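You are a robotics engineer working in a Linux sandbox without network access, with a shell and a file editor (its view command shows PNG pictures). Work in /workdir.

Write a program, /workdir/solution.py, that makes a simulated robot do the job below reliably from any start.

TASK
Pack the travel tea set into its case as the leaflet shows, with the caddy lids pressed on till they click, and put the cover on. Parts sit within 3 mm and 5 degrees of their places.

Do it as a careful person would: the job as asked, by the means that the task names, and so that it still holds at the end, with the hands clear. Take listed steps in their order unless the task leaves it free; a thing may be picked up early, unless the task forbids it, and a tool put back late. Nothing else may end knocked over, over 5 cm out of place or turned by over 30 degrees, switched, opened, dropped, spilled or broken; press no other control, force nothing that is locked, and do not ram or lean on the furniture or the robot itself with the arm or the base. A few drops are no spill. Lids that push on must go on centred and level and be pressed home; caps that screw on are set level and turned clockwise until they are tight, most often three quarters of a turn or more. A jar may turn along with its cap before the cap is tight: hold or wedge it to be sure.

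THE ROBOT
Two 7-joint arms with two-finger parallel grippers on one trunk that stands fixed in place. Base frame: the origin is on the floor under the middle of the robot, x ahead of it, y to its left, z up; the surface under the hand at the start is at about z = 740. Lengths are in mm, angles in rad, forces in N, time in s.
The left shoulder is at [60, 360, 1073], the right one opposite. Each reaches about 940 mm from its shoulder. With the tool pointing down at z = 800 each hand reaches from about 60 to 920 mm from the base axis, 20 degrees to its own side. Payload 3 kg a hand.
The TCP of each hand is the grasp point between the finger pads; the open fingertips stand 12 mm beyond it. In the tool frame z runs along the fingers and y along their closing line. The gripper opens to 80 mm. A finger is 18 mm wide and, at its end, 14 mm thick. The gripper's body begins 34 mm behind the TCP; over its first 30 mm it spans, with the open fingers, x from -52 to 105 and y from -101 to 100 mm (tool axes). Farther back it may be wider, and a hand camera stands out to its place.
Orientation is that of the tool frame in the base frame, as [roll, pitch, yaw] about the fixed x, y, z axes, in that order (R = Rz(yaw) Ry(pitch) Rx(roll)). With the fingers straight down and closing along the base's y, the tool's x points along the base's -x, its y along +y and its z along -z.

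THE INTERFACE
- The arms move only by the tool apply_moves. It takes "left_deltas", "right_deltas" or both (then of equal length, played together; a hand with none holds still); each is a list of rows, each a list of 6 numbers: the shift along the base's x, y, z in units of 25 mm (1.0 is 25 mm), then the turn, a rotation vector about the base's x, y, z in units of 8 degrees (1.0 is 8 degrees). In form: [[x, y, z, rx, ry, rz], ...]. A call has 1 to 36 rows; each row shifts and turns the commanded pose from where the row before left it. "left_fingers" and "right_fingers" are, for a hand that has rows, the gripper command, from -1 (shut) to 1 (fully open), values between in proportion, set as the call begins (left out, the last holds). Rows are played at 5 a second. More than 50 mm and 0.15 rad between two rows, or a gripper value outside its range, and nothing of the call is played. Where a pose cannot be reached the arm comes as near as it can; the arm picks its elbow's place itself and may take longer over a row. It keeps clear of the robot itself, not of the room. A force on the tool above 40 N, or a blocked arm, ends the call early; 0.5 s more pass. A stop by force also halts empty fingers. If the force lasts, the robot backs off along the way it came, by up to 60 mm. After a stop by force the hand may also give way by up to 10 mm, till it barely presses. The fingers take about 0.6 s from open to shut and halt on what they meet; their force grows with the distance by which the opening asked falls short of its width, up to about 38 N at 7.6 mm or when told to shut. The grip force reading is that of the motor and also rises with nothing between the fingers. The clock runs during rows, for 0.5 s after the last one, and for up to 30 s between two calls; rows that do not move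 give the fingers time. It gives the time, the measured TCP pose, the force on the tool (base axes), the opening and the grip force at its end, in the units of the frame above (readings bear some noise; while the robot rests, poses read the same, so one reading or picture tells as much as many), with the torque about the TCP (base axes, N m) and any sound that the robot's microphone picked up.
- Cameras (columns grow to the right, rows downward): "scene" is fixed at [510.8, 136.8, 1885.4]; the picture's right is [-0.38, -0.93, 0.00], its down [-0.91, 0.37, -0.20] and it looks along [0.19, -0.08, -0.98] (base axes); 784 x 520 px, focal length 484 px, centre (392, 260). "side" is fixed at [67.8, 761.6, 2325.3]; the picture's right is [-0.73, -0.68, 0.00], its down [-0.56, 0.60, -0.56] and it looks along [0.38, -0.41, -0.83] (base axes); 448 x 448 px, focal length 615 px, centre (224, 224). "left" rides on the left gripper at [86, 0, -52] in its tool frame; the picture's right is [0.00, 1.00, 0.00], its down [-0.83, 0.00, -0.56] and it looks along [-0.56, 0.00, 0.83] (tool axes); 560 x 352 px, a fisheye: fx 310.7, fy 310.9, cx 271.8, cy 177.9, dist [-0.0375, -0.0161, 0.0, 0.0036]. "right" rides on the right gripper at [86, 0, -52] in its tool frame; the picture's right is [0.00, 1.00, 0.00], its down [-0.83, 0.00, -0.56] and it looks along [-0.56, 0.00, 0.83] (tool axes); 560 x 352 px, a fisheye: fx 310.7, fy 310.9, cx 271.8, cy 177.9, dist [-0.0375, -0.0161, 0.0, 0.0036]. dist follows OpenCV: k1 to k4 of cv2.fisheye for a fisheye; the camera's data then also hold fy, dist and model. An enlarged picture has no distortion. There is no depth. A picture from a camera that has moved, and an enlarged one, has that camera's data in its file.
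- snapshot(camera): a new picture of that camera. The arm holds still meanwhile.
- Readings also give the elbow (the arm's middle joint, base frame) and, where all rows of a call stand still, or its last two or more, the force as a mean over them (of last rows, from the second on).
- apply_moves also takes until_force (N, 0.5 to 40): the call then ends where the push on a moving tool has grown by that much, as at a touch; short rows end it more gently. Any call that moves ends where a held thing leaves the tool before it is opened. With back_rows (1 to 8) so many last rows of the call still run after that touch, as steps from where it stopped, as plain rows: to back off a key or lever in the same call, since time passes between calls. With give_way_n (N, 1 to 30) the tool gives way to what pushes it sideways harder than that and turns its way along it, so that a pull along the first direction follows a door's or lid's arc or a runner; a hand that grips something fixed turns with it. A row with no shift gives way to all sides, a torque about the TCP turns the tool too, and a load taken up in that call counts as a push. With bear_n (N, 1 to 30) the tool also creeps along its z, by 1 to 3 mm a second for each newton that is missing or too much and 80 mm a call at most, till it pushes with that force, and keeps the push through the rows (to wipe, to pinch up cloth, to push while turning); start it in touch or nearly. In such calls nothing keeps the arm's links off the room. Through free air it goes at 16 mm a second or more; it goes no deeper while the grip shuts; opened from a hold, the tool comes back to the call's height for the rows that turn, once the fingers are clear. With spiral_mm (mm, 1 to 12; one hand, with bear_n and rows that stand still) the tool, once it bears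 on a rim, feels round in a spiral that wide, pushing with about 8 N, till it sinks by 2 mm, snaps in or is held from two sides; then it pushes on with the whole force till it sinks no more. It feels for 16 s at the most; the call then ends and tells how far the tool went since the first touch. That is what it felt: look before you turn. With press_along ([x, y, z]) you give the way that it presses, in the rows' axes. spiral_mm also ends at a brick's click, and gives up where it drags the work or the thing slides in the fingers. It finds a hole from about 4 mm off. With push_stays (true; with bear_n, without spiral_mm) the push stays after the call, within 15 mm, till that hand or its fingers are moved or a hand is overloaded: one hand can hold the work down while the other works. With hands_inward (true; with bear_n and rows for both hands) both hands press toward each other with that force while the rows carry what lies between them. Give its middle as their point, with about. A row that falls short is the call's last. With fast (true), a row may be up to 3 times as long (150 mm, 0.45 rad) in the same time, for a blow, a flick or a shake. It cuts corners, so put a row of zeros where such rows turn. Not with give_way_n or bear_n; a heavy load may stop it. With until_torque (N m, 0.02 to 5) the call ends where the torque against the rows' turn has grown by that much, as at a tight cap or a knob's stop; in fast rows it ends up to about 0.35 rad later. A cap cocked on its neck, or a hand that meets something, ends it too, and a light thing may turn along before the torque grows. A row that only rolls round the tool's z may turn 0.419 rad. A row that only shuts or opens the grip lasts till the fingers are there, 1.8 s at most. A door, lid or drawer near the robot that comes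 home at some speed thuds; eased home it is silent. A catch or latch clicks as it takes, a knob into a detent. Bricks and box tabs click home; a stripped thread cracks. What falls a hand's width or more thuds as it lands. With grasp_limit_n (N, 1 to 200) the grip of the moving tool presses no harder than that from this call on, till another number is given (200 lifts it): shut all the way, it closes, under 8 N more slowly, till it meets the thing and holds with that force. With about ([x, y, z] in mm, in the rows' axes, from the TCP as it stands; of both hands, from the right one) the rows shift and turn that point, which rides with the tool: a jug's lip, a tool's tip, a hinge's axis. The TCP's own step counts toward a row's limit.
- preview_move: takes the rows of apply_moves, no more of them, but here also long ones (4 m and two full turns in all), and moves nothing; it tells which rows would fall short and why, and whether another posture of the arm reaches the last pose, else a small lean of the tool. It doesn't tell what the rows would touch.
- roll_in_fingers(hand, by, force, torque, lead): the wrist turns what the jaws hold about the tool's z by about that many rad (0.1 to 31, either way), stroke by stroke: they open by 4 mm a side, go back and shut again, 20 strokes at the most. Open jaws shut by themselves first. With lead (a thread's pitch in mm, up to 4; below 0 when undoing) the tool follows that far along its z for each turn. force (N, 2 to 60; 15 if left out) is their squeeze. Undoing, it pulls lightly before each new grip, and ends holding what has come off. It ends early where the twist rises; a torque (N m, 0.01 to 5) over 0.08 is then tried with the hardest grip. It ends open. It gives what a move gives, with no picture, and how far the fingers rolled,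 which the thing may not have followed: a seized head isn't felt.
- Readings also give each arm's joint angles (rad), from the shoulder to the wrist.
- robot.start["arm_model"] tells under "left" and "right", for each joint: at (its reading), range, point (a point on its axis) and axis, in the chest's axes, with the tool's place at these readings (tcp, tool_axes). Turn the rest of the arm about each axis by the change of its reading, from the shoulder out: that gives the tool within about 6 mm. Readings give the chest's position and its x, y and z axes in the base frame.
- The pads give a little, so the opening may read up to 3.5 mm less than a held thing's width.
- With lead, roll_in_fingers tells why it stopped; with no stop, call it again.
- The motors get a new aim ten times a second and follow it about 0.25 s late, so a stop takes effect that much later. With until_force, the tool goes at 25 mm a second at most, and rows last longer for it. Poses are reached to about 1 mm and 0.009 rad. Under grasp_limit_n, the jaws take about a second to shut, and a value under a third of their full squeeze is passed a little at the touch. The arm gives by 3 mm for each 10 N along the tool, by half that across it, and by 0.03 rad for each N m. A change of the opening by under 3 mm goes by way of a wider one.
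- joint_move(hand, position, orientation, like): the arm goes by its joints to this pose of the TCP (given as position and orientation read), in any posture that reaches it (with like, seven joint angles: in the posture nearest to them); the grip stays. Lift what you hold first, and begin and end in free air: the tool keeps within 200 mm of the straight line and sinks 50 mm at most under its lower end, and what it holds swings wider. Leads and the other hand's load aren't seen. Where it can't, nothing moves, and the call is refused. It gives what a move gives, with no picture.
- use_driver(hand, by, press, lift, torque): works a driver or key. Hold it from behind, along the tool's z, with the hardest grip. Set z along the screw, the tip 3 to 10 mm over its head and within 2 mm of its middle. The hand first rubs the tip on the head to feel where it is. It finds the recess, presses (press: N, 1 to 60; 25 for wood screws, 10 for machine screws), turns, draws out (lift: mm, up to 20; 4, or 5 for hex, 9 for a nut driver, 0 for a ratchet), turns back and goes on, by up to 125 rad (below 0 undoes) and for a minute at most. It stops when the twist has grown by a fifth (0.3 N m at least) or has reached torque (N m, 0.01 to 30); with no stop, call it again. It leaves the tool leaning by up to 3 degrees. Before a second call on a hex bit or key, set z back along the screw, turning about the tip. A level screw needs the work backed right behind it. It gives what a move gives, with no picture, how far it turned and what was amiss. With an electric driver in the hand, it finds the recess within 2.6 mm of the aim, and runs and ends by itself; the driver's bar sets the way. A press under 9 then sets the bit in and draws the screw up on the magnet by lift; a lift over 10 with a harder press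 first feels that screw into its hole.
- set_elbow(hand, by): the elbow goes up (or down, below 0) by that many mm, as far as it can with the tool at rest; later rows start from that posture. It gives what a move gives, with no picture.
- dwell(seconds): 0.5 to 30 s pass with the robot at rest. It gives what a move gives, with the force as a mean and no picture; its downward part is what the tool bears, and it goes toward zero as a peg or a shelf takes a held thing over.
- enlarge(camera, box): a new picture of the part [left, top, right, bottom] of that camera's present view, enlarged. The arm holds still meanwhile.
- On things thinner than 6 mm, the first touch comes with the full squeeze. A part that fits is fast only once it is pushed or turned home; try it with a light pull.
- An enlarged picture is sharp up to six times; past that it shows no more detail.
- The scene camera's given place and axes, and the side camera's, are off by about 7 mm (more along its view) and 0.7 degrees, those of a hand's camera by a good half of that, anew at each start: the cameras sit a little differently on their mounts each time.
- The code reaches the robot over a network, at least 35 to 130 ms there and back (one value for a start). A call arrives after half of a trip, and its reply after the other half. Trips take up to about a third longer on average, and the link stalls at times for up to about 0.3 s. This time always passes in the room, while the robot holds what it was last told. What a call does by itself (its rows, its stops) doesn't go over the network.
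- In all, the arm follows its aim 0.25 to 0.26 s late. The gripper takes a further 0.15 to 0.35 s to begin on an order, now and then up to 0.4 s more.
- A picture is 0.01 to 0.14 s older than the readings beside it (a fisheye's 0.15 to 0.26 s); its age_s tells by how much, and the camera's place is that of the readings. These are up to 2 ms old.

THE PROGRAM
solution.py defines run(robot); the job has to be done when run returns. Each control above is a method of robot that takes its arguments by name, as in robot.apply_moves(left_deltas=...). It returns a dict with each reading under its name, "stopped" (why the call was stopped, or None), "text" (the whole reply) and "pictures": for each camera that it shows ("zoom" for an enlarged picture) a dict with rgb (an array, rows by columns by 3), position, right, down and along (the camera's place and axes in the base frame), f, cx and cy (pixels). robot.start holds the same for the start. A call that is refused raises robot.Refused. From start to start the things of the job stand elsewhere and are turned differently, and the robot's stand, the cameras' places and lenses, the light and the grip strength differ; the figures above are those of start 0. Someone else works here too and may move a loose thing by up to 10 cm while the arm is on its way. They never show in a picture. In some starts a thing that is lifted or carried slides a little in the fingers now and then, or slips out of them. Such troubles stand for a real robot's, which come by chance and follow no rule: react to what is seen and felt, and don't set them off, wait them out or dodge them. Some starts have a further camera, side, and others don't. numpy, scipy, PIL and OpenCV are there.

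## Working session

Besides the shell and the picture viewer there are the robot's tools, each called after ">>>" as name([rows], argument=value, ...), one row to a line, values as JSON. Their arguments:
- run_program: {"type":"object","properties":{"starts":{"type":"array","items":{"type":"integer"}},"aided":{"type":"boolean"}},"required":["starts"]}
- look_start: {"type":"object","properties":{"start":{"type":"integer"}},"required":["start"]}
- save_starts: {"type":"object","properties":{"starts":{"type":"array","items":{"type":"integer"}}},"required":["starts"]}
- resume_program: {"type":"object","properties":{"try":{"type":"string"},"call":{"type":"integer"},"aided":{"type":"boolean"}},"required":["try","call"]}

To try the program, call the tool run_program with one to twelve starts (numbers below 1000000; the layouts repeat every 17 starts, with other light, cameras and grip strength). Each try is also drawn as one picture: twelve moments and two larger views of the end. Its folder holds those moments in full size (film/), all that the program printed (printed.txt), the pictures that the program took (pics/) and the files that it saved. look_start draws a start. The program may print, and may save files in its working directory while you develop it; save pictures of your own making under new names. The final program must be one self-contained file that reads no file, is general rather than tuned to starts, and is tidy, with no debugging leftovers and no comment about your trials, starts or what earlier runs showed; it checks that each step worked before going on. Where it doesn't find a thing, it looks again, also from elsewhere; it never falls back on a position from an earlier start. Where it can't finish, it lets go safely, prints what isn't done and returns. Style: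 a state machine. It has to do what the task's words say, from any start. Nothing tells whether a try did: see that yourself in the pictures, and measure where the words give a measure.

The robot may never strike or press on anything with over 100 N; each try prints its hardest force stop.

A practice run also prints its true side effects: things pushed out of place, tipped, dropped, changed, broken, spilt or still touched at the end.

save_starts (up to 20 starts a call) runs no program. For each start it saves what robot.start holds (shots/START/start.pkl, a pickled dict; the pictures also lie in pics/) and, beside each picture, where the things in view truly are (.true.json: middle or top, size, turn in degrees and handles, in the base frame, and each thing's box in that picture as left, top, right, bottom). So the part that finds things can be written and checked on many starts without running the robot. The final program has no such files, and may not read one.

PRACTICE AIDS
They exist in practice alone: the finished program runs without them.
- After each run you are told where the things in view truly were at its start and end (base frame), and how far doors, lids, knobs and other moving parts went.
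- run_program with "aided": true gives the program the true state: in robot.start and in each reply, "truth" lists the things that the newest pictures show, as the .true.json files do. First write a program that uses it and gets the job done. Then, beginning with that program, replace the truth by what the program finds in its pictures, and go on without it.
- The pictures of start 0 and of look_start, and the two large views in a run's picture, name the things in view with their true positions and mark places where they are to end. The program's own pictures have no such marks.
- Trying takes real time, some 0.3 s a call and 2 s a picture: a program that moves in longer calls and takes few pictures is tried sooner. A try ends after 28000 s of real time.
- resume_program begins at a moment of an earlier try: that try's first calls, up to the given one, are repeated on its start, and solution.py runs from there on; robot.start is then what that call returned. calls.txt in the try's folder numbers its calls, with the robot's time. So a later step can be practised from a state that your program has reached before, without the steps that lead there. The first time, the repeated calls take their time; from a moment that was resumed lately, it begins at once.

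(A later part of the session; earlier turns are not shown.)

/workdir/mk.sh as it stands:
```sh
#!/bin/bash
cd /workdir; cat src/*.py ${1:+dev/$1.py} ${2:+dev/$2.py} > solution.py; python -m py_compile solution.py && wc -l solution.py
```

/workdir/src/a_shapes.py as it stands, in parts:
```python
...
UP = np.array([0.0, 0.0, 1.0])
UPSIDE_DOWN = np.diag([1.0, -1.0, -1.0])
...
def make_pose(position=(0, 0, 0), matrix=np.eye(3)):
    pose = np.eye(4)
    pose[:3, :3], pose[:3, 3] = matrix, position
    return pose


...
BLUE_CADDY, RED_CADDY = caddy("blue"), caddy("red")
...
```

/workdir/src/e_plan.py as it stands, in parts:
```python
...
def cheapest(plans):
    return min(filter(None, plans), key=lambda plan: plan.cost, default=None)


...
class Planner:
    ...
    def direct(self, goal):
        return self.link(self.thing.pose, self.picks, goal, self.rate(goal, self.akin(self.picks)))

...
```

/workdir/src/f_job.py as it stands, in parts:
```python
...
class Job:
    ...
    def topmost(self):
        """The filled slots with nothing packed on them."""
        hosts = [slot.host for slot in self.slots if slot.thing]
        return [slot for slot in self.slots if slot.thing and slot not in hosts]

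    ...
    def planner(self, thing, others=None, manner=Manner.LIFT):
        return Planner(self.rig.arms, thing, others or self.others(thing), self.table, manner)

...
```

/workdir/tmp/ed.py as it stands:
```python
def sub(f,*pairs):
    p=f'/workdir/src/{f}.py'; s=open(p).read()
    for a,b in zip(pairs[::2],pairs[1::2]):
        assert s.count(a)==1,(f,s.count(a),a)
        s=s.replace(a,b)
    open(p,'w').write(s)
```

```bash
cd /workdir && sed -n 420,763p src/f_job.py
```

```text
                arm.swing(pose, rest=2)
                views.append(self.rig.look(arm.name, case.middle + 1.2 * (case.skin() - case.middle)))
        return views

    def touch_cork(self, arm, case):
        """The height of the table, from a touch on the nearest corner of the case's cork."""
        corners = carry(case.pose, np.array([(x, y, CASE_TOP) for x in (-122, 122) for y in (-78, 78)]))
        point = corners[norm(corners - arm.shoulder).argmin()]
        for tilt in np.arange(0, -25, -6) * DEG:
            pose = make_pose(point + UP * (FINGERTIP[2] + 10), tool_axes(arm.bearing(point), tilt))
            if arm.reaches(pose, 8):
                break
        arm.swing(shifted(pose, UP * 120))
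        arm.move(shifted(pose, UP * 60), pose, opening=0.0)
        touched = arm.play([shifted(pose, -UP * 16)], 1.3, until_force=4.0)
        height = carry(arm.pose, finger_points(0.0))[:, 2].min() - CASE_TOP
        if not touched or abs(height - case.position[2]) > 5:
            raise Trouble("the cork is not where it was seen")
        return height

    def examine(self, kind, site, guesses):
        """Looks at a site from several sides for a thing of the kind, however it lies. Returns whether it is there."""
        arm, views = self.nearest_arm(site), [self.search.view.part(surroundings(site - UP * 40, 200.0, 100.0))]
        self.park(but=arm)
        for turn, tilt in np.array([(-40, 0), (20, 28), (90, 0)]) * DEG:
            viewpoint = arm.viewpoint(site, 260.0, tool_axes(arm.bearing(site) - arm.side * turn, tilt))
            if viewpoint is not None:
                arm.swing(viewpoint, rest=2)
                views.append(self.rig.look(arm.name, surroundings(site - UP * 40, 90.0, 90.0)))
        places = [self.case.pose @ upright(*slot.place) for slot in self.slots]
        guesses = guesses + [place for place in places if norm(place[:2, 3] - site[:2]) < 50]
        return self.note(find_fallen(kind, site, views, self.others(), self.table, guesses))

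    def note(self, thing):
        """Adds what was found, if anything, to the loose things. Returns whether there was something."""
        if thing and self.stands_on_table(thing):
            thing.pose = upright(*thing.middle[:2], self.table, yaw_of(thing.pose))
        self.loose += [thing] if thing else []
        return bool(thing)

    def overview(self):
        """Two pictures of the case's contents, from opposite sides."""
        self.park(but=self.rig.arms[0])
        views = self.views_of_case(self.rig.arms[0], self.case, ((160, 18, 0, 0, 240), (10, 0, 0, 0, 270)))
        if not self.refit(self.case, views):
            raise Trouble("the case is not where it was")
        return views

    def look_in_stacks(self):
        """Looks for a missing cup in the packed ones: one that has dropped into another is easily taken for it."""
        cups = [slot.thing for slot in self.topmost() if slot.kind is CUP]
        views = self.overview() if cups and CUP in self.missing() else []
        for cup in cups:
            if CUP in self.missing():
                stack = [other for other in self.packed() if norm(other.position - cup.position) < 15]
                top = fit_from([cup.pose, shifted(cup.pose, UP * NESTING)], CUP, views, self.others(*stack), FREE)
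                if top.match > 0.5 and top.middle[2] - cup.middle[2] > 0.6 * NESTING:
                    self.note(top)

    def look_for_missing(self):
        """Searches the table from the hands' cameras for what the scene camera did not show."""
        for arm in self.rig.arms if self.missing() else ():
            self.park(but=arm)
            for target in np.array([(720, 380, 0), (900, 340, 0), (850, 60, 0)]) * (1, arm.side, 0) + UP * self.table:
                viewpoint = arm.viewpoint(target, 380.0, tool_axes(arm.bearing(target), 15 * DEG))
                if self.missing() and viewpoint is not None:
                    arm.swing(viewpoint, rest=2)
                    view = self.rig.look(arm.name, surroundings(target, 230.0, 60.0))
                    self.loose += Search(view, self.table).find(self.missing(), self.others())

    # ---- the states

    def calibrate(self):
        """Finds the case, and on it the table's height and the corrections of the cameras' mounts."""
        self.park()
        scene = View(self.rig.call("snapshot", camera="scene")["pictures"]["scene"], self.rig.mounts["scene"])
        guesses = Search(scene, self.table).guesses(CASE)
        if not guesses:
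            raise Trouble("the case is not in sight")
        case, mounts = Thing(CASE, guesses[0]), self.rig.mounts
        for arm in self.rig.arms:
            views = self.views_of_case(arm, case, ((-40, -8, 0, 0, 280), (10, 0, -22, -110, 270), (10, 0, 22, 110, 270),
                                                   (90, 0, 14 * arm.side, 0, 260), (160, 18, 0, 0, 230)))
            for height_is_known in (False, True) if arm is self.rig.arms[0] else (True,):
                slack = [30, 30, 1e-6 if height_is_known else 5, 1e-6, 1e-6, 0.1]
                mount = calibrate(views, case, slack) if len(views) > 2 else None
                if mount is None:
                    raise Trouble(f"the {arm.name} camera's views of the case do not agree")
                if not height_is_known:
                    self.table = case.pose[2, 3] = self.touch_cork(arm, case)
            mounts[arm.name] = mount
            arm.park()
        view = self.rig.panorama(case.middle + 1.3 * (case.skin() - case.middle))
        mount = calibrate([view], case, np.full(6, 1e-6))
        if mount is None:
            raise Trouble("the scene camera's view of the case does not agree")
        self.case, mounts["scene"] = case, mount
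        return State.SURVEY

    def survey(self):
        """Finds the case, and the things that stand on the table."""
        self.park()
        view = self.rig.panorama(workspace_grid(self.table, 20.0).reshape(-1, 3))
        untouched = [thing for thing in self.loose if not self.plan or thing is not self.plan.thing]
        self.search, self.loose = Search(view, self.table), []
        self.find_case_again(self.search)
        self.loose = self.search.find(self.missing(), self.others())
        if self.first_image is None:
            self.first_image, untouched = view.image, self.loose
            self.table_top = cv2.convexHull(np.float32([thing.position[:2] for thing in self.others()]))
        self.newcomers = [thing for thing in self.loose
                          if all(norm(thing.position - old.position) > 4 for old in untouched)]
        return State.LOCATE if self.newcomers or self.missing() else State.CHOOSE

    def locate(self):
        """Looks closely at what has turned up in a new place, and for what is missing: it may have fallen over."""
        for thing in self.newcomers:
            self.loose.remove(thing)
            if thing.kind is not COVER:
                self.examine(thing.kind, thing.middle, [thing.pose])
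        if COVER in self.missing() and self.note(find_cover(self.search)):
            self.inspected &= self.misfit(self.slots[-1], self.loose[-1]) < 5
        for kind in self.missing():
            own_place = self.goal(next(slot for slot in self.open_slots() if slot.kind is kind))[:3, 3] + UP * 30
            for site in strange_sites(kind, self.search, self.first_image, self.others()) + [own_place]:
                if self.examine(kind, site, []):
                    break
        self.look_in_stacks()
        self.look_for_missing()
        return State.CHOOSE

    def choose(self):
        """Plans a move: of what has fallen, or the easiest of the leaflet's next step, or one that makes way."""
        waiting, self.slot, self.plan = self.open_slots(), None, None
        self.patience -= 1
        if not waiting or self.exhausted():
            return State.FINISH
        due = list({slot.kind: slot for slot in reversed(waiting) if slot.step == waiting[0].step}.values())[::-1]
        pairs = [(thing, next(slot for slot in waiting if slot.kind is thing.kind)) for thing in self.loose
                 if not self.stands_on_table(thing)][:1]
        if waiting[0].kind is COVER and not self.inspected:
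            if not pairs:
                return State.INSPECT
            due = []
        if not pairs and not self.missing():
            self.plan = self.case_plan() or self.early_plan()
        pairs = pairs or [(thing, slot) for slot in due for thing in self.candidates(slot)[:2]]
        if not pairs:
            raise Trouble(f"the {due[0].name} is not in sight")
        if not self.plan:
            self.plan, self.slot = self.best_move(pairs, due)
        return State.APPROACH

    def approach(self):
        """Hovers over the thing and measures where it is."""
        arm, thing = self.arm, self.plan.thing
        self.park(but=arm)
        self.travel(arm, self.over(thing, thing.pose @ self.plan.grasp, 45), self.plan.opening)
        view, before = self.look_at(thing, 20.0), thing.pose
        if thing.kind in (TEAPOT, PITCHER) and self.stands_on_table(thing):
            orient(thing, view, self.others(thing), 8)
        if not self.refit(thing, [view], 8.0, 4.0):
            raise Trouble(f"the {thing.kind.name} is not where it was")
        if norm(difference(thing.pose, before)[3:]) > 8 * DEG:
            return State.CHOOSE
        return {Manner.DRAG: State.DRAG, Manner.PUSH: State.PUSH}.get(self.plan.manner, State.GRASP)

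    def grasp(self):
        """Comes down and takes hold of the thing."""
        arm, thing, plan = self.arm, self.plan.thing, self.plan
        self.come_down()
        plan.pick, plan.grasp, self.held = arm.pose, inverse(thing.pose) @ arm.pose, thing
        if plan.manner is Manner.HOOK:
            arm.grip(2 * np.sqrt(thing.kind.mouth[0] ** 2 - 7 ** 2) - 26, 6)
            return State.TUG
        arm.grip(0.0, 6, grasp_limit_n=thing.kind.squeeze)
        width = arm.width
        if not (self.is_holding() and (thing.toppled or -6 < width - thing.kind.width < 3.5)):
            self.let_go()
            raise Trouble(f"the fingers closed to {width:.0f} mm on the {thing.kind.name}")
        return State.CARRY if plan.manner is Manner.LIFT else State.TUG

    def tug(self):
        """Slides a thing that the fingers reach only by its near side."""
        arm, thing = self.arm, self.held
        limit = 20.0 if thing is self.case else 12.0
        stopped = arm.play([shifted(self.plan.goal, UP / 2) @ self.plan.grasp], 6.0, until_force=limit)
        moved = arm.pose @ inverse(self.plan.grasp)
        self.place(thing, upright(*moved[:2, 3], self.table, yaw_of(moved)))
        if stopped:
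            self.let_go()
            raise Trouble(f"the {thing.kind.name} did not slide freely")
        return State.RELEASE

    def drag(self):
        """Presses the shut fingers on the cover's top and draws it nearer."""
        arm, cover = self.arm, self.plan.thing
        touch, pull = cover.pose @ self.plan.grasp, self.plan.goal[:3, 3] - cover.position
        arm.move(shifted(touch, UP * 16))
        if not arm.play([shifted(touch, -UP * 4)], 3.0, until_force=4.0):
            raise Trouble("the cover's top is not where it was seen")
        count = int(norm(pull) / 5) + 1
        arm.apply([np.r_[pull / count, 0, 0, 0] / ROW_UNITS] * count, bear_n=14.0, press_along=[0, 0, -1])
        arm.move(shifted(arm.pose, UP * 60))
        return State.SURVEY

    def push(self):
        """Pushes a thing into the open."""
        arm, way = self.arm, self.plan.goal[:3, 3] - self.plan.thing.position
        self.come_down()
        arm.play([shifted(arm.pose, way)], 4.0, until_force=8.0)
        arm.move(shifted(arm.pose, -8 * unit(way)), shifted(arm.pose, UP * 70 - 8 * unit(way)), stride=20.0)
        return State.SURVEY

    def carry(self):
        """Brings the thing over its place, and measures both."""
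        arm, thing, goal = self.arm, self.held, self.destination()
        self.travel(arm, self.raised(goal, 30, 20) if thing.kind is COVER else self.raised(goal, 8, 14))
        height = arm.pose[2, 3] - goal[2, 3] + 10
        view = self.watch(goal[:3, 3]) if thing.kind is COVER else self.look_around(goal[:3, 3], 85.0, height)
        self.plan.attempts += 1
        thing.pose = arm.pose @ inverse(self.plan.grasp)
        if thing.kind is COVER:
            there = (self.refit(thing, [view], 4.0, 0.0) and thing.match > 0.6
                     or self.refit(thing, [view], 16.0, 0.0, arm.pose[:3, [0, 2]].T))
        else:
            there = fit_held(thing, view, self.others(thing), arm.pose[:3, 1]) > 0.4
        if not (there and self.is_holding()):
            raise Trouble(f"the {thing.kind.name} is not in the fingers as it was")
        self.plan.grasp = inverse(thing.pose) @ arm.pose
        if self.slot and not self.refit(self.case, [view]):
            raise Trouble("the case is not where it was")
        if self.slot and self.slot.host:
            host, axes = self.slot.host.thing, self.slot.host.thing.pose[:3, :3]
            self.refit(host, [view], 2.0)
            host.pose = make_pose(host.position, axes)
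        return State.SEAT

    def seat(self):
        """Lowers the thing until it sits; on a rim, it feels for the opening."""
        arm, thing, goal = self.arm, self.held, self.destination()
        foot = inverse(self.plan.grasp)[:3, 3]

        def short():
            return carry(arm.pose, foot)[2] - goal[2, 3]

        def lower(to):
            return arm.play([shifted(arm.pose, UP * (to - short()))], 5.0, until_force=6.0)

        if self.slot:
            if arm.play([self.raised(goal, 3, 3)], 16.0, until_force=8.0):
                raise Trouble(f"the {thing.kind.name} met something over its place")
            arm.trim(self.raised(goal, 3, 3), foot, turn=(0.25 if thing.kind is COVER else 0.9) * DEG)
            if self.slot.play and not lower(3.0):
                arm.trim(shifted(goal, UP * 3) @ self.plan.grasp, foot, turn=2 * DEG, tries=2)
        else:
            arm.move(self.raised(goal, 8, 14))
        lower(-2.5 if self.slot else -5.0)
        self.clicked = bool(self.rig.readings["heard"])
        allowed = 2.2 if self.slot and thing.kind is not CADDY_LID else 6.5
        if short() > allowed and self.slot and self.is_holding():
            arm.apply(np.zeros((2, 6)), bear_n=9.0, spiral_mm=3.0, press_along=[0, 0, -1])
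            self.clicked = bool(self.rig.readings["heard"])
        if short() > allowed:
            raise Trouble(f"the {thing.kind.name} stopped {short():.0f} mm short of its place")
        thing.pose = goal
        return State.RELEASE

    def release(self):
        self.let_go()
        if lean_of(self.plan.goal) > DEG:
            return State.SURVEY
        return State.PRESS if self.slot and self.slot.kind is CADDY_LID and not self.clicked else State.VERIFY

    def press(self):
        """Presses a caddy lid home with the shut fingers."""
        arm, lid = self.arm, self.plan.thing
        home = make_pose(carry(lid.pose, UP * lid.kind.height) + FINGERTIP, tool_axes(arm.split(arm.pose)[3]))
        arm.move(shifted(home, UP * 14), opening=0.0, rest=3)
        arm.trim(shifted(home, UP * 14), FINGERTIP, 0.7)
        arm.play([shifted(arm.pose, -UP * 29)], 2.0, until_force=36.0)
        self.clicked, left = bool(self.rig.readings["heard"]), arm.pose[2, 3] - home[2, 3]
        arm.move(shifted(home, UP * 45), opening=60.0, rest=2)
        if not self.clicked and left > 2.0:
            raise Trouble("the caddy lid did not click")
        return State.VERIFY

    def verify(self):
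        """Looks whether the thing sits in its place; one that is off stays loose and is set anew."""
        thing, slot = self.plan.thing, self.slot
        margin = max(75.0 - thing.kind.radius, 20.0)
        view = self.watch(thing.position) if thing.kind is COVER else self.look_at(thing, margin)
        if slot and thing.kind is not COVER:
            self.refit(self.case, [view])
        reach = 4.0 if self.plan.manner is Manner.LIFT else 12.0
        if not self.refit(thing, [view], reach, np.inf if thing.kind is CADDY_LID and self.clicked else 2.0):
            raise Trouble(f"the {thing.kind.name} is not where it was put")
        if slot and not self.sets_anew(slot, thing):
            self.loose.remove(thing)
            slot.thing, self.patience = thing, PATIENCE
        return State.CHOOSE

    def inspect(self):
        """Looks over the contents before the cover hides them; what has left its place is packed again."""
        views, self.inspected = self.overview(), True
        for slot in self.topmost():
            there = self.refit(slot.thing, views, 3.0, 2.0)
            if not there or self.sets_anew(slot, slot.thing):
                self.loose += [slot.thing] if there else []
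                slot.thing, self.inspected = None, False
        if self.missing():
            raise Trouble("not in the case: " + ", ".join(kind.name for kind in self.missing()))
        return State.CHOOSE

    def recover(self):
        """Tries once more to seat what is still held, or else puts it back; frees an empty hand."""
        if self.held and self.plan.manner is not Manner.LIFT:
            self.let_go()
        if self.is_holding():
            return State.CARRY if self.plan.attempts < 2 and self.patience > 1 else State.PUT_BACK
        self.held = None
        for arm in self.rig.arms:
            if arm.pose[2, 3] < HIGH - 20:
                arm.move(shifted(arm.pose, UP * 60), stride=20.0)
        return State.SURVEY if self.case else State.CALIBRATE

    def put_back(self):
        """Sets the held thing down where it was taken."""
        self.travel(self.arm, shifted(self.plan.pick, UP * 25))
        self.arm.play([shifted(self.plan.pick, -UP * 4)], 5.0, until_force=6.0)
        self.held.pose = self.arm.pose @ inverse(self.plan.grasp)
        self.let_go()
        return State.SURVEY

    def finish(self):
        """Leaves the hands empty and clear."""
        if self.is_holding():
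            self.put_back()
        self.park()
        return State.DONE


def run(robot):
    Job(robot).run()
```

```bash
cd /workdir && cat dev/wrap.py dev/drv8.py dev/drop.py; ls dev
```

```text
# ======================= DEV WRAPPER (not part of the final program)
import os, time as _time, pickle as _pickle, traceback as _tb, builtins as _bi
np.set_printoptions(precision=1, suppress=True, linewidth=200)
_log = open("log.txt", "w", buffering=1)
def _w(*a): _bi.print(*a, file=_log)
def print(*a): _w("##", *a)
_D = dict(n=0, truth=None, job=None, fits=0)
_call = Rig.call; _T0 = _time.time()
def _c(self, control, **k):
    if _time.time() - _T0 > _D.get("cap", 95) * 60: raise SystemError("DEV TIME CAP")
    r = _call(self, control, **k); _D["n"] += 1
    if r.get("truth"):
        _D["truth"] = r["truth"]; _open_truth.write(repr((_D["n"], r["truth"])) + "\n")
        if k.get("camera") == "scene" and control == "snapshot":
            for x in r["truth"]:
                c = np.array(x.get("centre", x.get("top", (0, 0, 0))), float); old = _D.setdefault("seen", {}).setdefault(x["name"], [])
                if _D["n"] > 4 and old and min(norm(c - o) for o in old) > 5 and not (_D["job"] and _D["job"].case and overlaps(Thing(CUP, upright(*c)), [_D["job"].case]) and x["name"] != "tea case"): _w("  TRUTH new place", x["name"], c)
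                old.append(c)
    if control not in ("enlarge", "snapshot"):
        for a in self.arms:
            if f"{a.name}_deltas" in k or k.get("hand") == a.name:
                rows = np.array(k.get(f"{a.name}_deltas", np.zeros((1, 6))))
                o = {x: v for x, v in k.items() if "deltas" not in x}
                snd = [l for l in r["text"].split("\n") if "sound" in l.lower() or "heard" in l.lower() or "micro" in l.lower()]
                _w(f"  c{_D['n']} t{r['t']:.1f} {a.name[0]} n{len(rows)} d{rows.sum(0)[:3]*25} -> {a.pose[:3,3]} ytl{a.split(a.pose)[3:]/DEG} F{np.array(a.reading('contact_force'))} w{a.width} g{a.reading('gripper_force')} j{np.round(a.reading('joint angles')[:3],1).tolist()}", o or "", (r["stopped"] or "").replace("stopped in ", "STOP ")[:70], snd or "")
                if "spiral_mm" in k: print("spiral")
                extra = [l for l in r["text"].split("\n") if l.strip() and not l.startswith(("left", "right", "chest", "t:", "truth"))]
                if extra: _open_text.write(f"--- c{_D['n']} {a.reading('joint angles')}\n" + "\n".join(extra)[:900] + "\n")
                if extra and not r["stopped"] and not snd: _w("    TEXT", " | ".join(extra)[:200])
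    for cam, data in r.get("pictures", {}).items(): data["call"] = _D["n"]
    return r
_open_truth = open("truth.txt", "w", buffering=1)
_open_text = open("texts.txt", "w", buffering=1)
Rig.call = _c
_refit = Job.refit
def _rf(self, thing, views, *a, **k):
    before = thing.pose.copy(); others = self.others(thing)
    state = dict(kind=thing.kind.name, pose=before, others=[(o.kind.name, o.pose.copy()) for o in others], args=a, kw=k,
                 views=[(dict(v.data, rgb=cv2.imencode(".png", v.data["rgb"])[1]), v.axes, v.eye, [(b.kind.solids[0].low, b.kind.solids[0].high, b.pose) for b in v.blockers]) for v in views])
    ok = _refit(self, thing, views, *a, **k); d = difference(thing.pose, before); _D["fits"] += 1
    state.update(ok=ok, after=thing.pose.copy()); tag = f"f{_D['fits']:03d}_{_D.get('state','')}_{thing.kind.name.replace(' ','_')}"
    _pickle.dump(state, open(tag + ".pkl", "wb"))
    _w(f"  {tag} c{views[0].data.get('call')} ok={ok} m{thing.match:.2f} at{thing.position} yaw{yaw_of(thing.pose)/DEG:.2f} lean{lean_of(thing.pose)/DEG:.1f} moved{d[:3]} {d[3:]/DEG}")
    return ok
Job.refit = _rf
_fh = fit_held
def fit_held(thing, view, others, closing):
    before = thing.pose.copy(); v = view
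    state = dict(kind=thing.kind.name, pose=before, others=[(o.kind.name, o.pose.copy()) for o in others], closing=closing, ok=True,
                 views=[(dict(v.data, rgb=cv2.imencode(".png", v.data["rgb"])[1]), v.axes, v.eye, [(b.kind.solids[0].low, b.kind.solids[0].high, b.pose) for b in v.blockers])])
    m = _fh(thing, view, others, closing); d = difference(thing.pose, before); _D["fits"] += 1
    state.update(after=thing.pose.copy()); tag = f"f{_D['fits']:03d}_carry_{thing.kind.name.replace(' ','_')}"
    _pickle.dump(state, open(tag + ".pkl", "wb"))
    _w(f"  {tag} c{v.data.get('call')} HELD m{m:.2f} at{thing.position} yaw{yaw_of(thing.pose)/DEG:.2f} lean{lean_of(thing.pose)/DEG:.1f} moved{d[:3]} {d[3:]/DEG}")
    if norm(d[:3]) > 2.5 or norm(d[3:]) > 2.5 * DEG or m < 0.55: print("held", tag, f"m{m:.2f}", d[:3], d[3:] / DEG)
    return m
_ff = find_fallen
def find_fallen(kind, site, views, known, table, places):
    t0 = _time.process_time(); r = _ff(kind, site, views, known, table, places); tag = f"e{_D['n']:03d}_{kind.name.replace(' ','_')}"
    _pickle.dump(dict(kind=kind.name, site=site, table=table, places=places, others=[(o.kind.name, o.pose.copy()) for o in known], pose=r and r.pose.copy(), truth=_D["truth"],
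        views=[(dict(v.data, rgb=cv2.imencode(".png", v.data["rgb"])[1]), v.axes, v.eye, [(b.kind.solids[0].low, b.kind.solids[0].high, b.pose) for b in v.blockers]) for v in views]), open(tag + ".pkl", "wb"))
    _w(f"  FOUND {tag} site{site} ->", r and f"{r.middle} lean{lean_of(r.pose)/DEG:.0f} m{r.match:.2f}", f"cpu{_time.process_time()-t0:.0f}"); return r
_fc = find_cover
def find_cover(search):
    r = _fc(search); _w("  FOUND cover", r and f"{r.middle} yaw{yaw_of(r.pose)/DEG:.1f} lean{lean_of(r.pose)/DEG:.1f} m{r.match:.2f}"); return r
def _dump(self, name):
    if self.case: _pickle.dump(dict(table=self.table, top=self.table_top, mounts=self.rig.mounts, case=self.case.pose, loose=[(t.kind.name, t.pose) for t in self.loose],
        packed=[s.thing.pose if s.thing else None for s in self.slots]), open(f"s{_D['n']:03d}_{name}.pkl", "wb"))
_pan = Rig.panorama
def _pn(self, *a, **k):
    v = _pan(self, *a, **k); _pickle.dump((dict(v.data, rgb=cv2.imencode(".png", v.data["rgb"])[1]), self.mounts["scene"]), open(f"p{_D['n']:03d}.pkl", "wb")); return v
Rig.panorama = _pn
def _state(name):
    f = getattr(Job, name)
    def g(self):
        _D["state"] = name; _D["job"] = self; t = _time.process_time()
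        _w(f"{name.upper()} {self.slot.name if self.slot else ''}")
        if name == "grasp" and _D["truth"] and not os.environ.get("NOSNAP"): self.rig.call("snapshot", camera="scene")
        if name == "survey" or name == "recover": _dump(self, name)
        r = f(self)
        if name == "choose" and self.plan and r is not State.FINISH:
            _w(f"  plan {self.plan.arm.name} {self.plan.thing.kind.name} at{self.plan.thing.position} to{self.plan.goal[:3,3]} lean{lean_of(self.plan.thing.pose)/DEG:.0f}>{lean_of(self.plan.goal)/DEG:.0f} cost{self.plan.cost:.1f} {self.plan.manner.name} grasp{self.plan.grasp[:3,3]} open{self.plan.opening} cpu{_time.process_time()-t:.1f}")
        if name == "calibrate": _w("  case", self.case.position.round(2).tolist(), yaw_of(self.case.pose)/DEG, {k: np.r_[v[:3], v[3:]/DEG].round(2).tolist() for k, v in self.rig.mounts.items()})
        if name == "survey": _w("  " + "; ".join(f"{t.kind.name} {t.position} {yaw_of(t.pose)/DEG:.0f} m{t.match:.2f}" for t in self.loose))
        if name in ("verify", "inspect"): _dump(self, name)
        if name == "verify" and self.slot:
            m = inverse(self.case.pose @ upright(*self.slot.place)) @ self.plan.thing.pose
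            print(self.slot.name, m[:3, 3], round(lean_of(m) / DEG, 1), round(yaw_of(m) / DEG, 1), f"m{self.plan.thing.match:.2f}", "" if self.slot.thing else "CORRECT")
        if name == "inspect": print("inspect", self.inspected, [f"{s.name[:9]} {self.misfit(s, s.thing):.2f}" for s in self.topmost()])
        if name == "locate": _w("  LOCATED missing", [k.name for k in self.missing()], "odd", [(t.kind.name, t.position, round(lean_of(t.pose)/DEG)) for t in self.loose if not self.stands_on_table(t)])
        return r
    setattr(Job, name, g)
for _s in State:
    if _s is not State.DONE: _state(_s.name.lower())
def run(robot):
    _pickle.dump({k: v for k, v in robot.start.items()}, open("start.pkl", "wb"))
    try: Job(robot).run()
    except Exception:
        _w(_tb.format_exc()); _bi.print(_tb.format_exc()[-700:])


# dev driver: parts of the job in another order, with things dropped on purpose
exec(open("/workdir/dev/drop.py").read())
_DROP.update(p=0.85, again=0.45); _D["cap"] = 40
def _ticket():
    for i in range(1000):
        try: os.mkdir(f"/workdir/tmp/tickets/{i}"); return i
        except FileExistsError: pass
        except OSError: return _random.randrange(12)
_init = Job.__init__
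def _ini(self, robot):
    _init(self, robot)
    pick = [3, 1, 3, 1, 2, 3, 1, 0, 3, 1, 2, 3][_ticket() % 12]; _w("VARIANT", pick)
    first = [(3, 4), (5, 6), (7, 8, 9), (10,)][pick]
    for s in self.slots: s.step -= 20 * (s.step in first)
    order = sorted(self.slots, key=lambda s: s.step); cover = self.slots[-1]
    Job.open_slots = lambda self: [s for s in order if not s.thing]
    if pick == 3:
        _DROP.update(p=1.0, again=0.8); Job.inspect = lambda self: (setattr(self, "inspected", True), State.CHOOSE)[1]
        _miss = Job.missing; Job.case_plan = Job.early_plan = lambda self: None
        _fca = Job.find_case_again
        def fca(self, search):
            Job.missing = lambda self: [COVER]
            try: _fca(self, search)
            finally: Job.missing = _miss
        Job.find_case_again = fca
        _ch = Job.choose; Job.choose = lambda self: State.FINISH if cover.thing else _ch(self)
    Job.case_plan = Job.early_plan = lambda self: None
Job.__init__ = _ini
# dev only: lets things fall on purpose, to practise the recovery
import random as _random
_DROP = dict(p=0.6, again=0.0, seen=set(), last=None, kinds=None)
_move = Arm.move
_travel = Job.travel
def _tv(self, arm, target, opening=None):
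    held = self.held if self.plan and arm is self.arm else None
    key = self.slot.name if self.slot else held and held.kind.name
    if held and not held.toppled and _D["state"] == "carry" and (not _DROP["kinds"] or held.kind in _DROP["kinds"]) and _random.random() < (_DROP["again"] if key in _DROP["seen"] else _DROP["p"]):
        _DROP["seen"].add(key)
        def mv(a, *stops, opening=None, stride=32.0, rest=2):
            poses = a.route(stops, stride); rows = [difference(q, p) / ROW_UNITS for p, q in zip(poses, poses[1:])] + [np.zeros(6)] * 4
            k = _random.randint(min(3, len(rows) - 4), len(rows) - 4); a.apply(rows[:min(k, 36)]); k > 36 and a.apply(rows[36:k]); a.apply(rows[k:k + 4], a.width + 9); a.apply(np.zeros((3, 6)), 0.0)
            _DROP["last"] = held; _w("  DROPPED", held.kind.name, k, len(rows))
            raise Trouble("dropped on purpose")
        Arm.move = mv
        try: _travel(self, arm, target, opening)
        finally: Arm.move = _move
    if held: _DROP["seen"].add(key)
    _travel(self, arm, target, opening)
Job.travel = _tv
cal.py
calib0.py
calib1.py
calib2.py
chk_posture.py
col.py
drop.py
drv1.py
drv2.py
drv3.py
drv4.py
drv5.py
drv6.py
drv7.py
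drv8.py
drv9.py
drvR.py
fk0.py
fv.py
lg.sh
lib.py
mont.py
p1.py
probe_lib.py
rect.py
rect2.py
st.py
sv.py
t1.py
t10.py
t11.py
t12.py
t13.py
t14.py
t15.py
t16.py
t17.py
t18.py
t2.py
t3.py
t4.py
t5.py
t6.py
t7.py
t8.py
t9.py
tune.py
vis0.py
wrap.py
```

```bash
cd /workdir/tmp && cat ed.py && python - <<'E'
from ed import sub
sub("f_job", """            tins = [slot.thing for slot in self.topmost() if slot.kind in (BLUE_CADDY, RED_CADDY)]
            perches = [make_pose(tin.position + UP * (tin.kind.height + thing.kind.height), UPSIDE_DOWN) for tin in tins]
            return cheapest(map(self.planner(thing).direct, perches))
""", """            tins = [slot.thing for slot in self.topmost() if slot.kind in (BLUE_CADDY, RED_CADDY)]
            perches = [tin.position + UP * (tin.kind.height + thing.kind.height) for tin in tins]
            return cheapest([self.planner(thing).direct(make_pose(perch, UPSIDE_DOWN)) for perch in perches])
""")
E
cd /workdir && awk 'length>120{print FILENAME": "FNR": "length}' src/*.py; grep -n "def cheapest" -A4 src/*.py; ./mk.sh wrap
```

```text
def sub(f,*pairs):
    p=f'/workdir/src/{f}.py'; s=open(p).read()
    for a,b in zip(pairs[::2],pairs[1::2]):
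        assert s.count(a)==1,(f,s.count(a),a)
        s=s.replace(a,b)
    open(p,'w').write(s)
src/e_plan.py:102:def cheapest(plans):
src/e_plan.py-103-    return min(filter(None, plans), key=lambda plan: plan.cost, default=None)
src/e_plan.py-104-
src/e_plan.py-105-
src/e_plan.py-106-def least_cost(plans):
2403 solution.py
```

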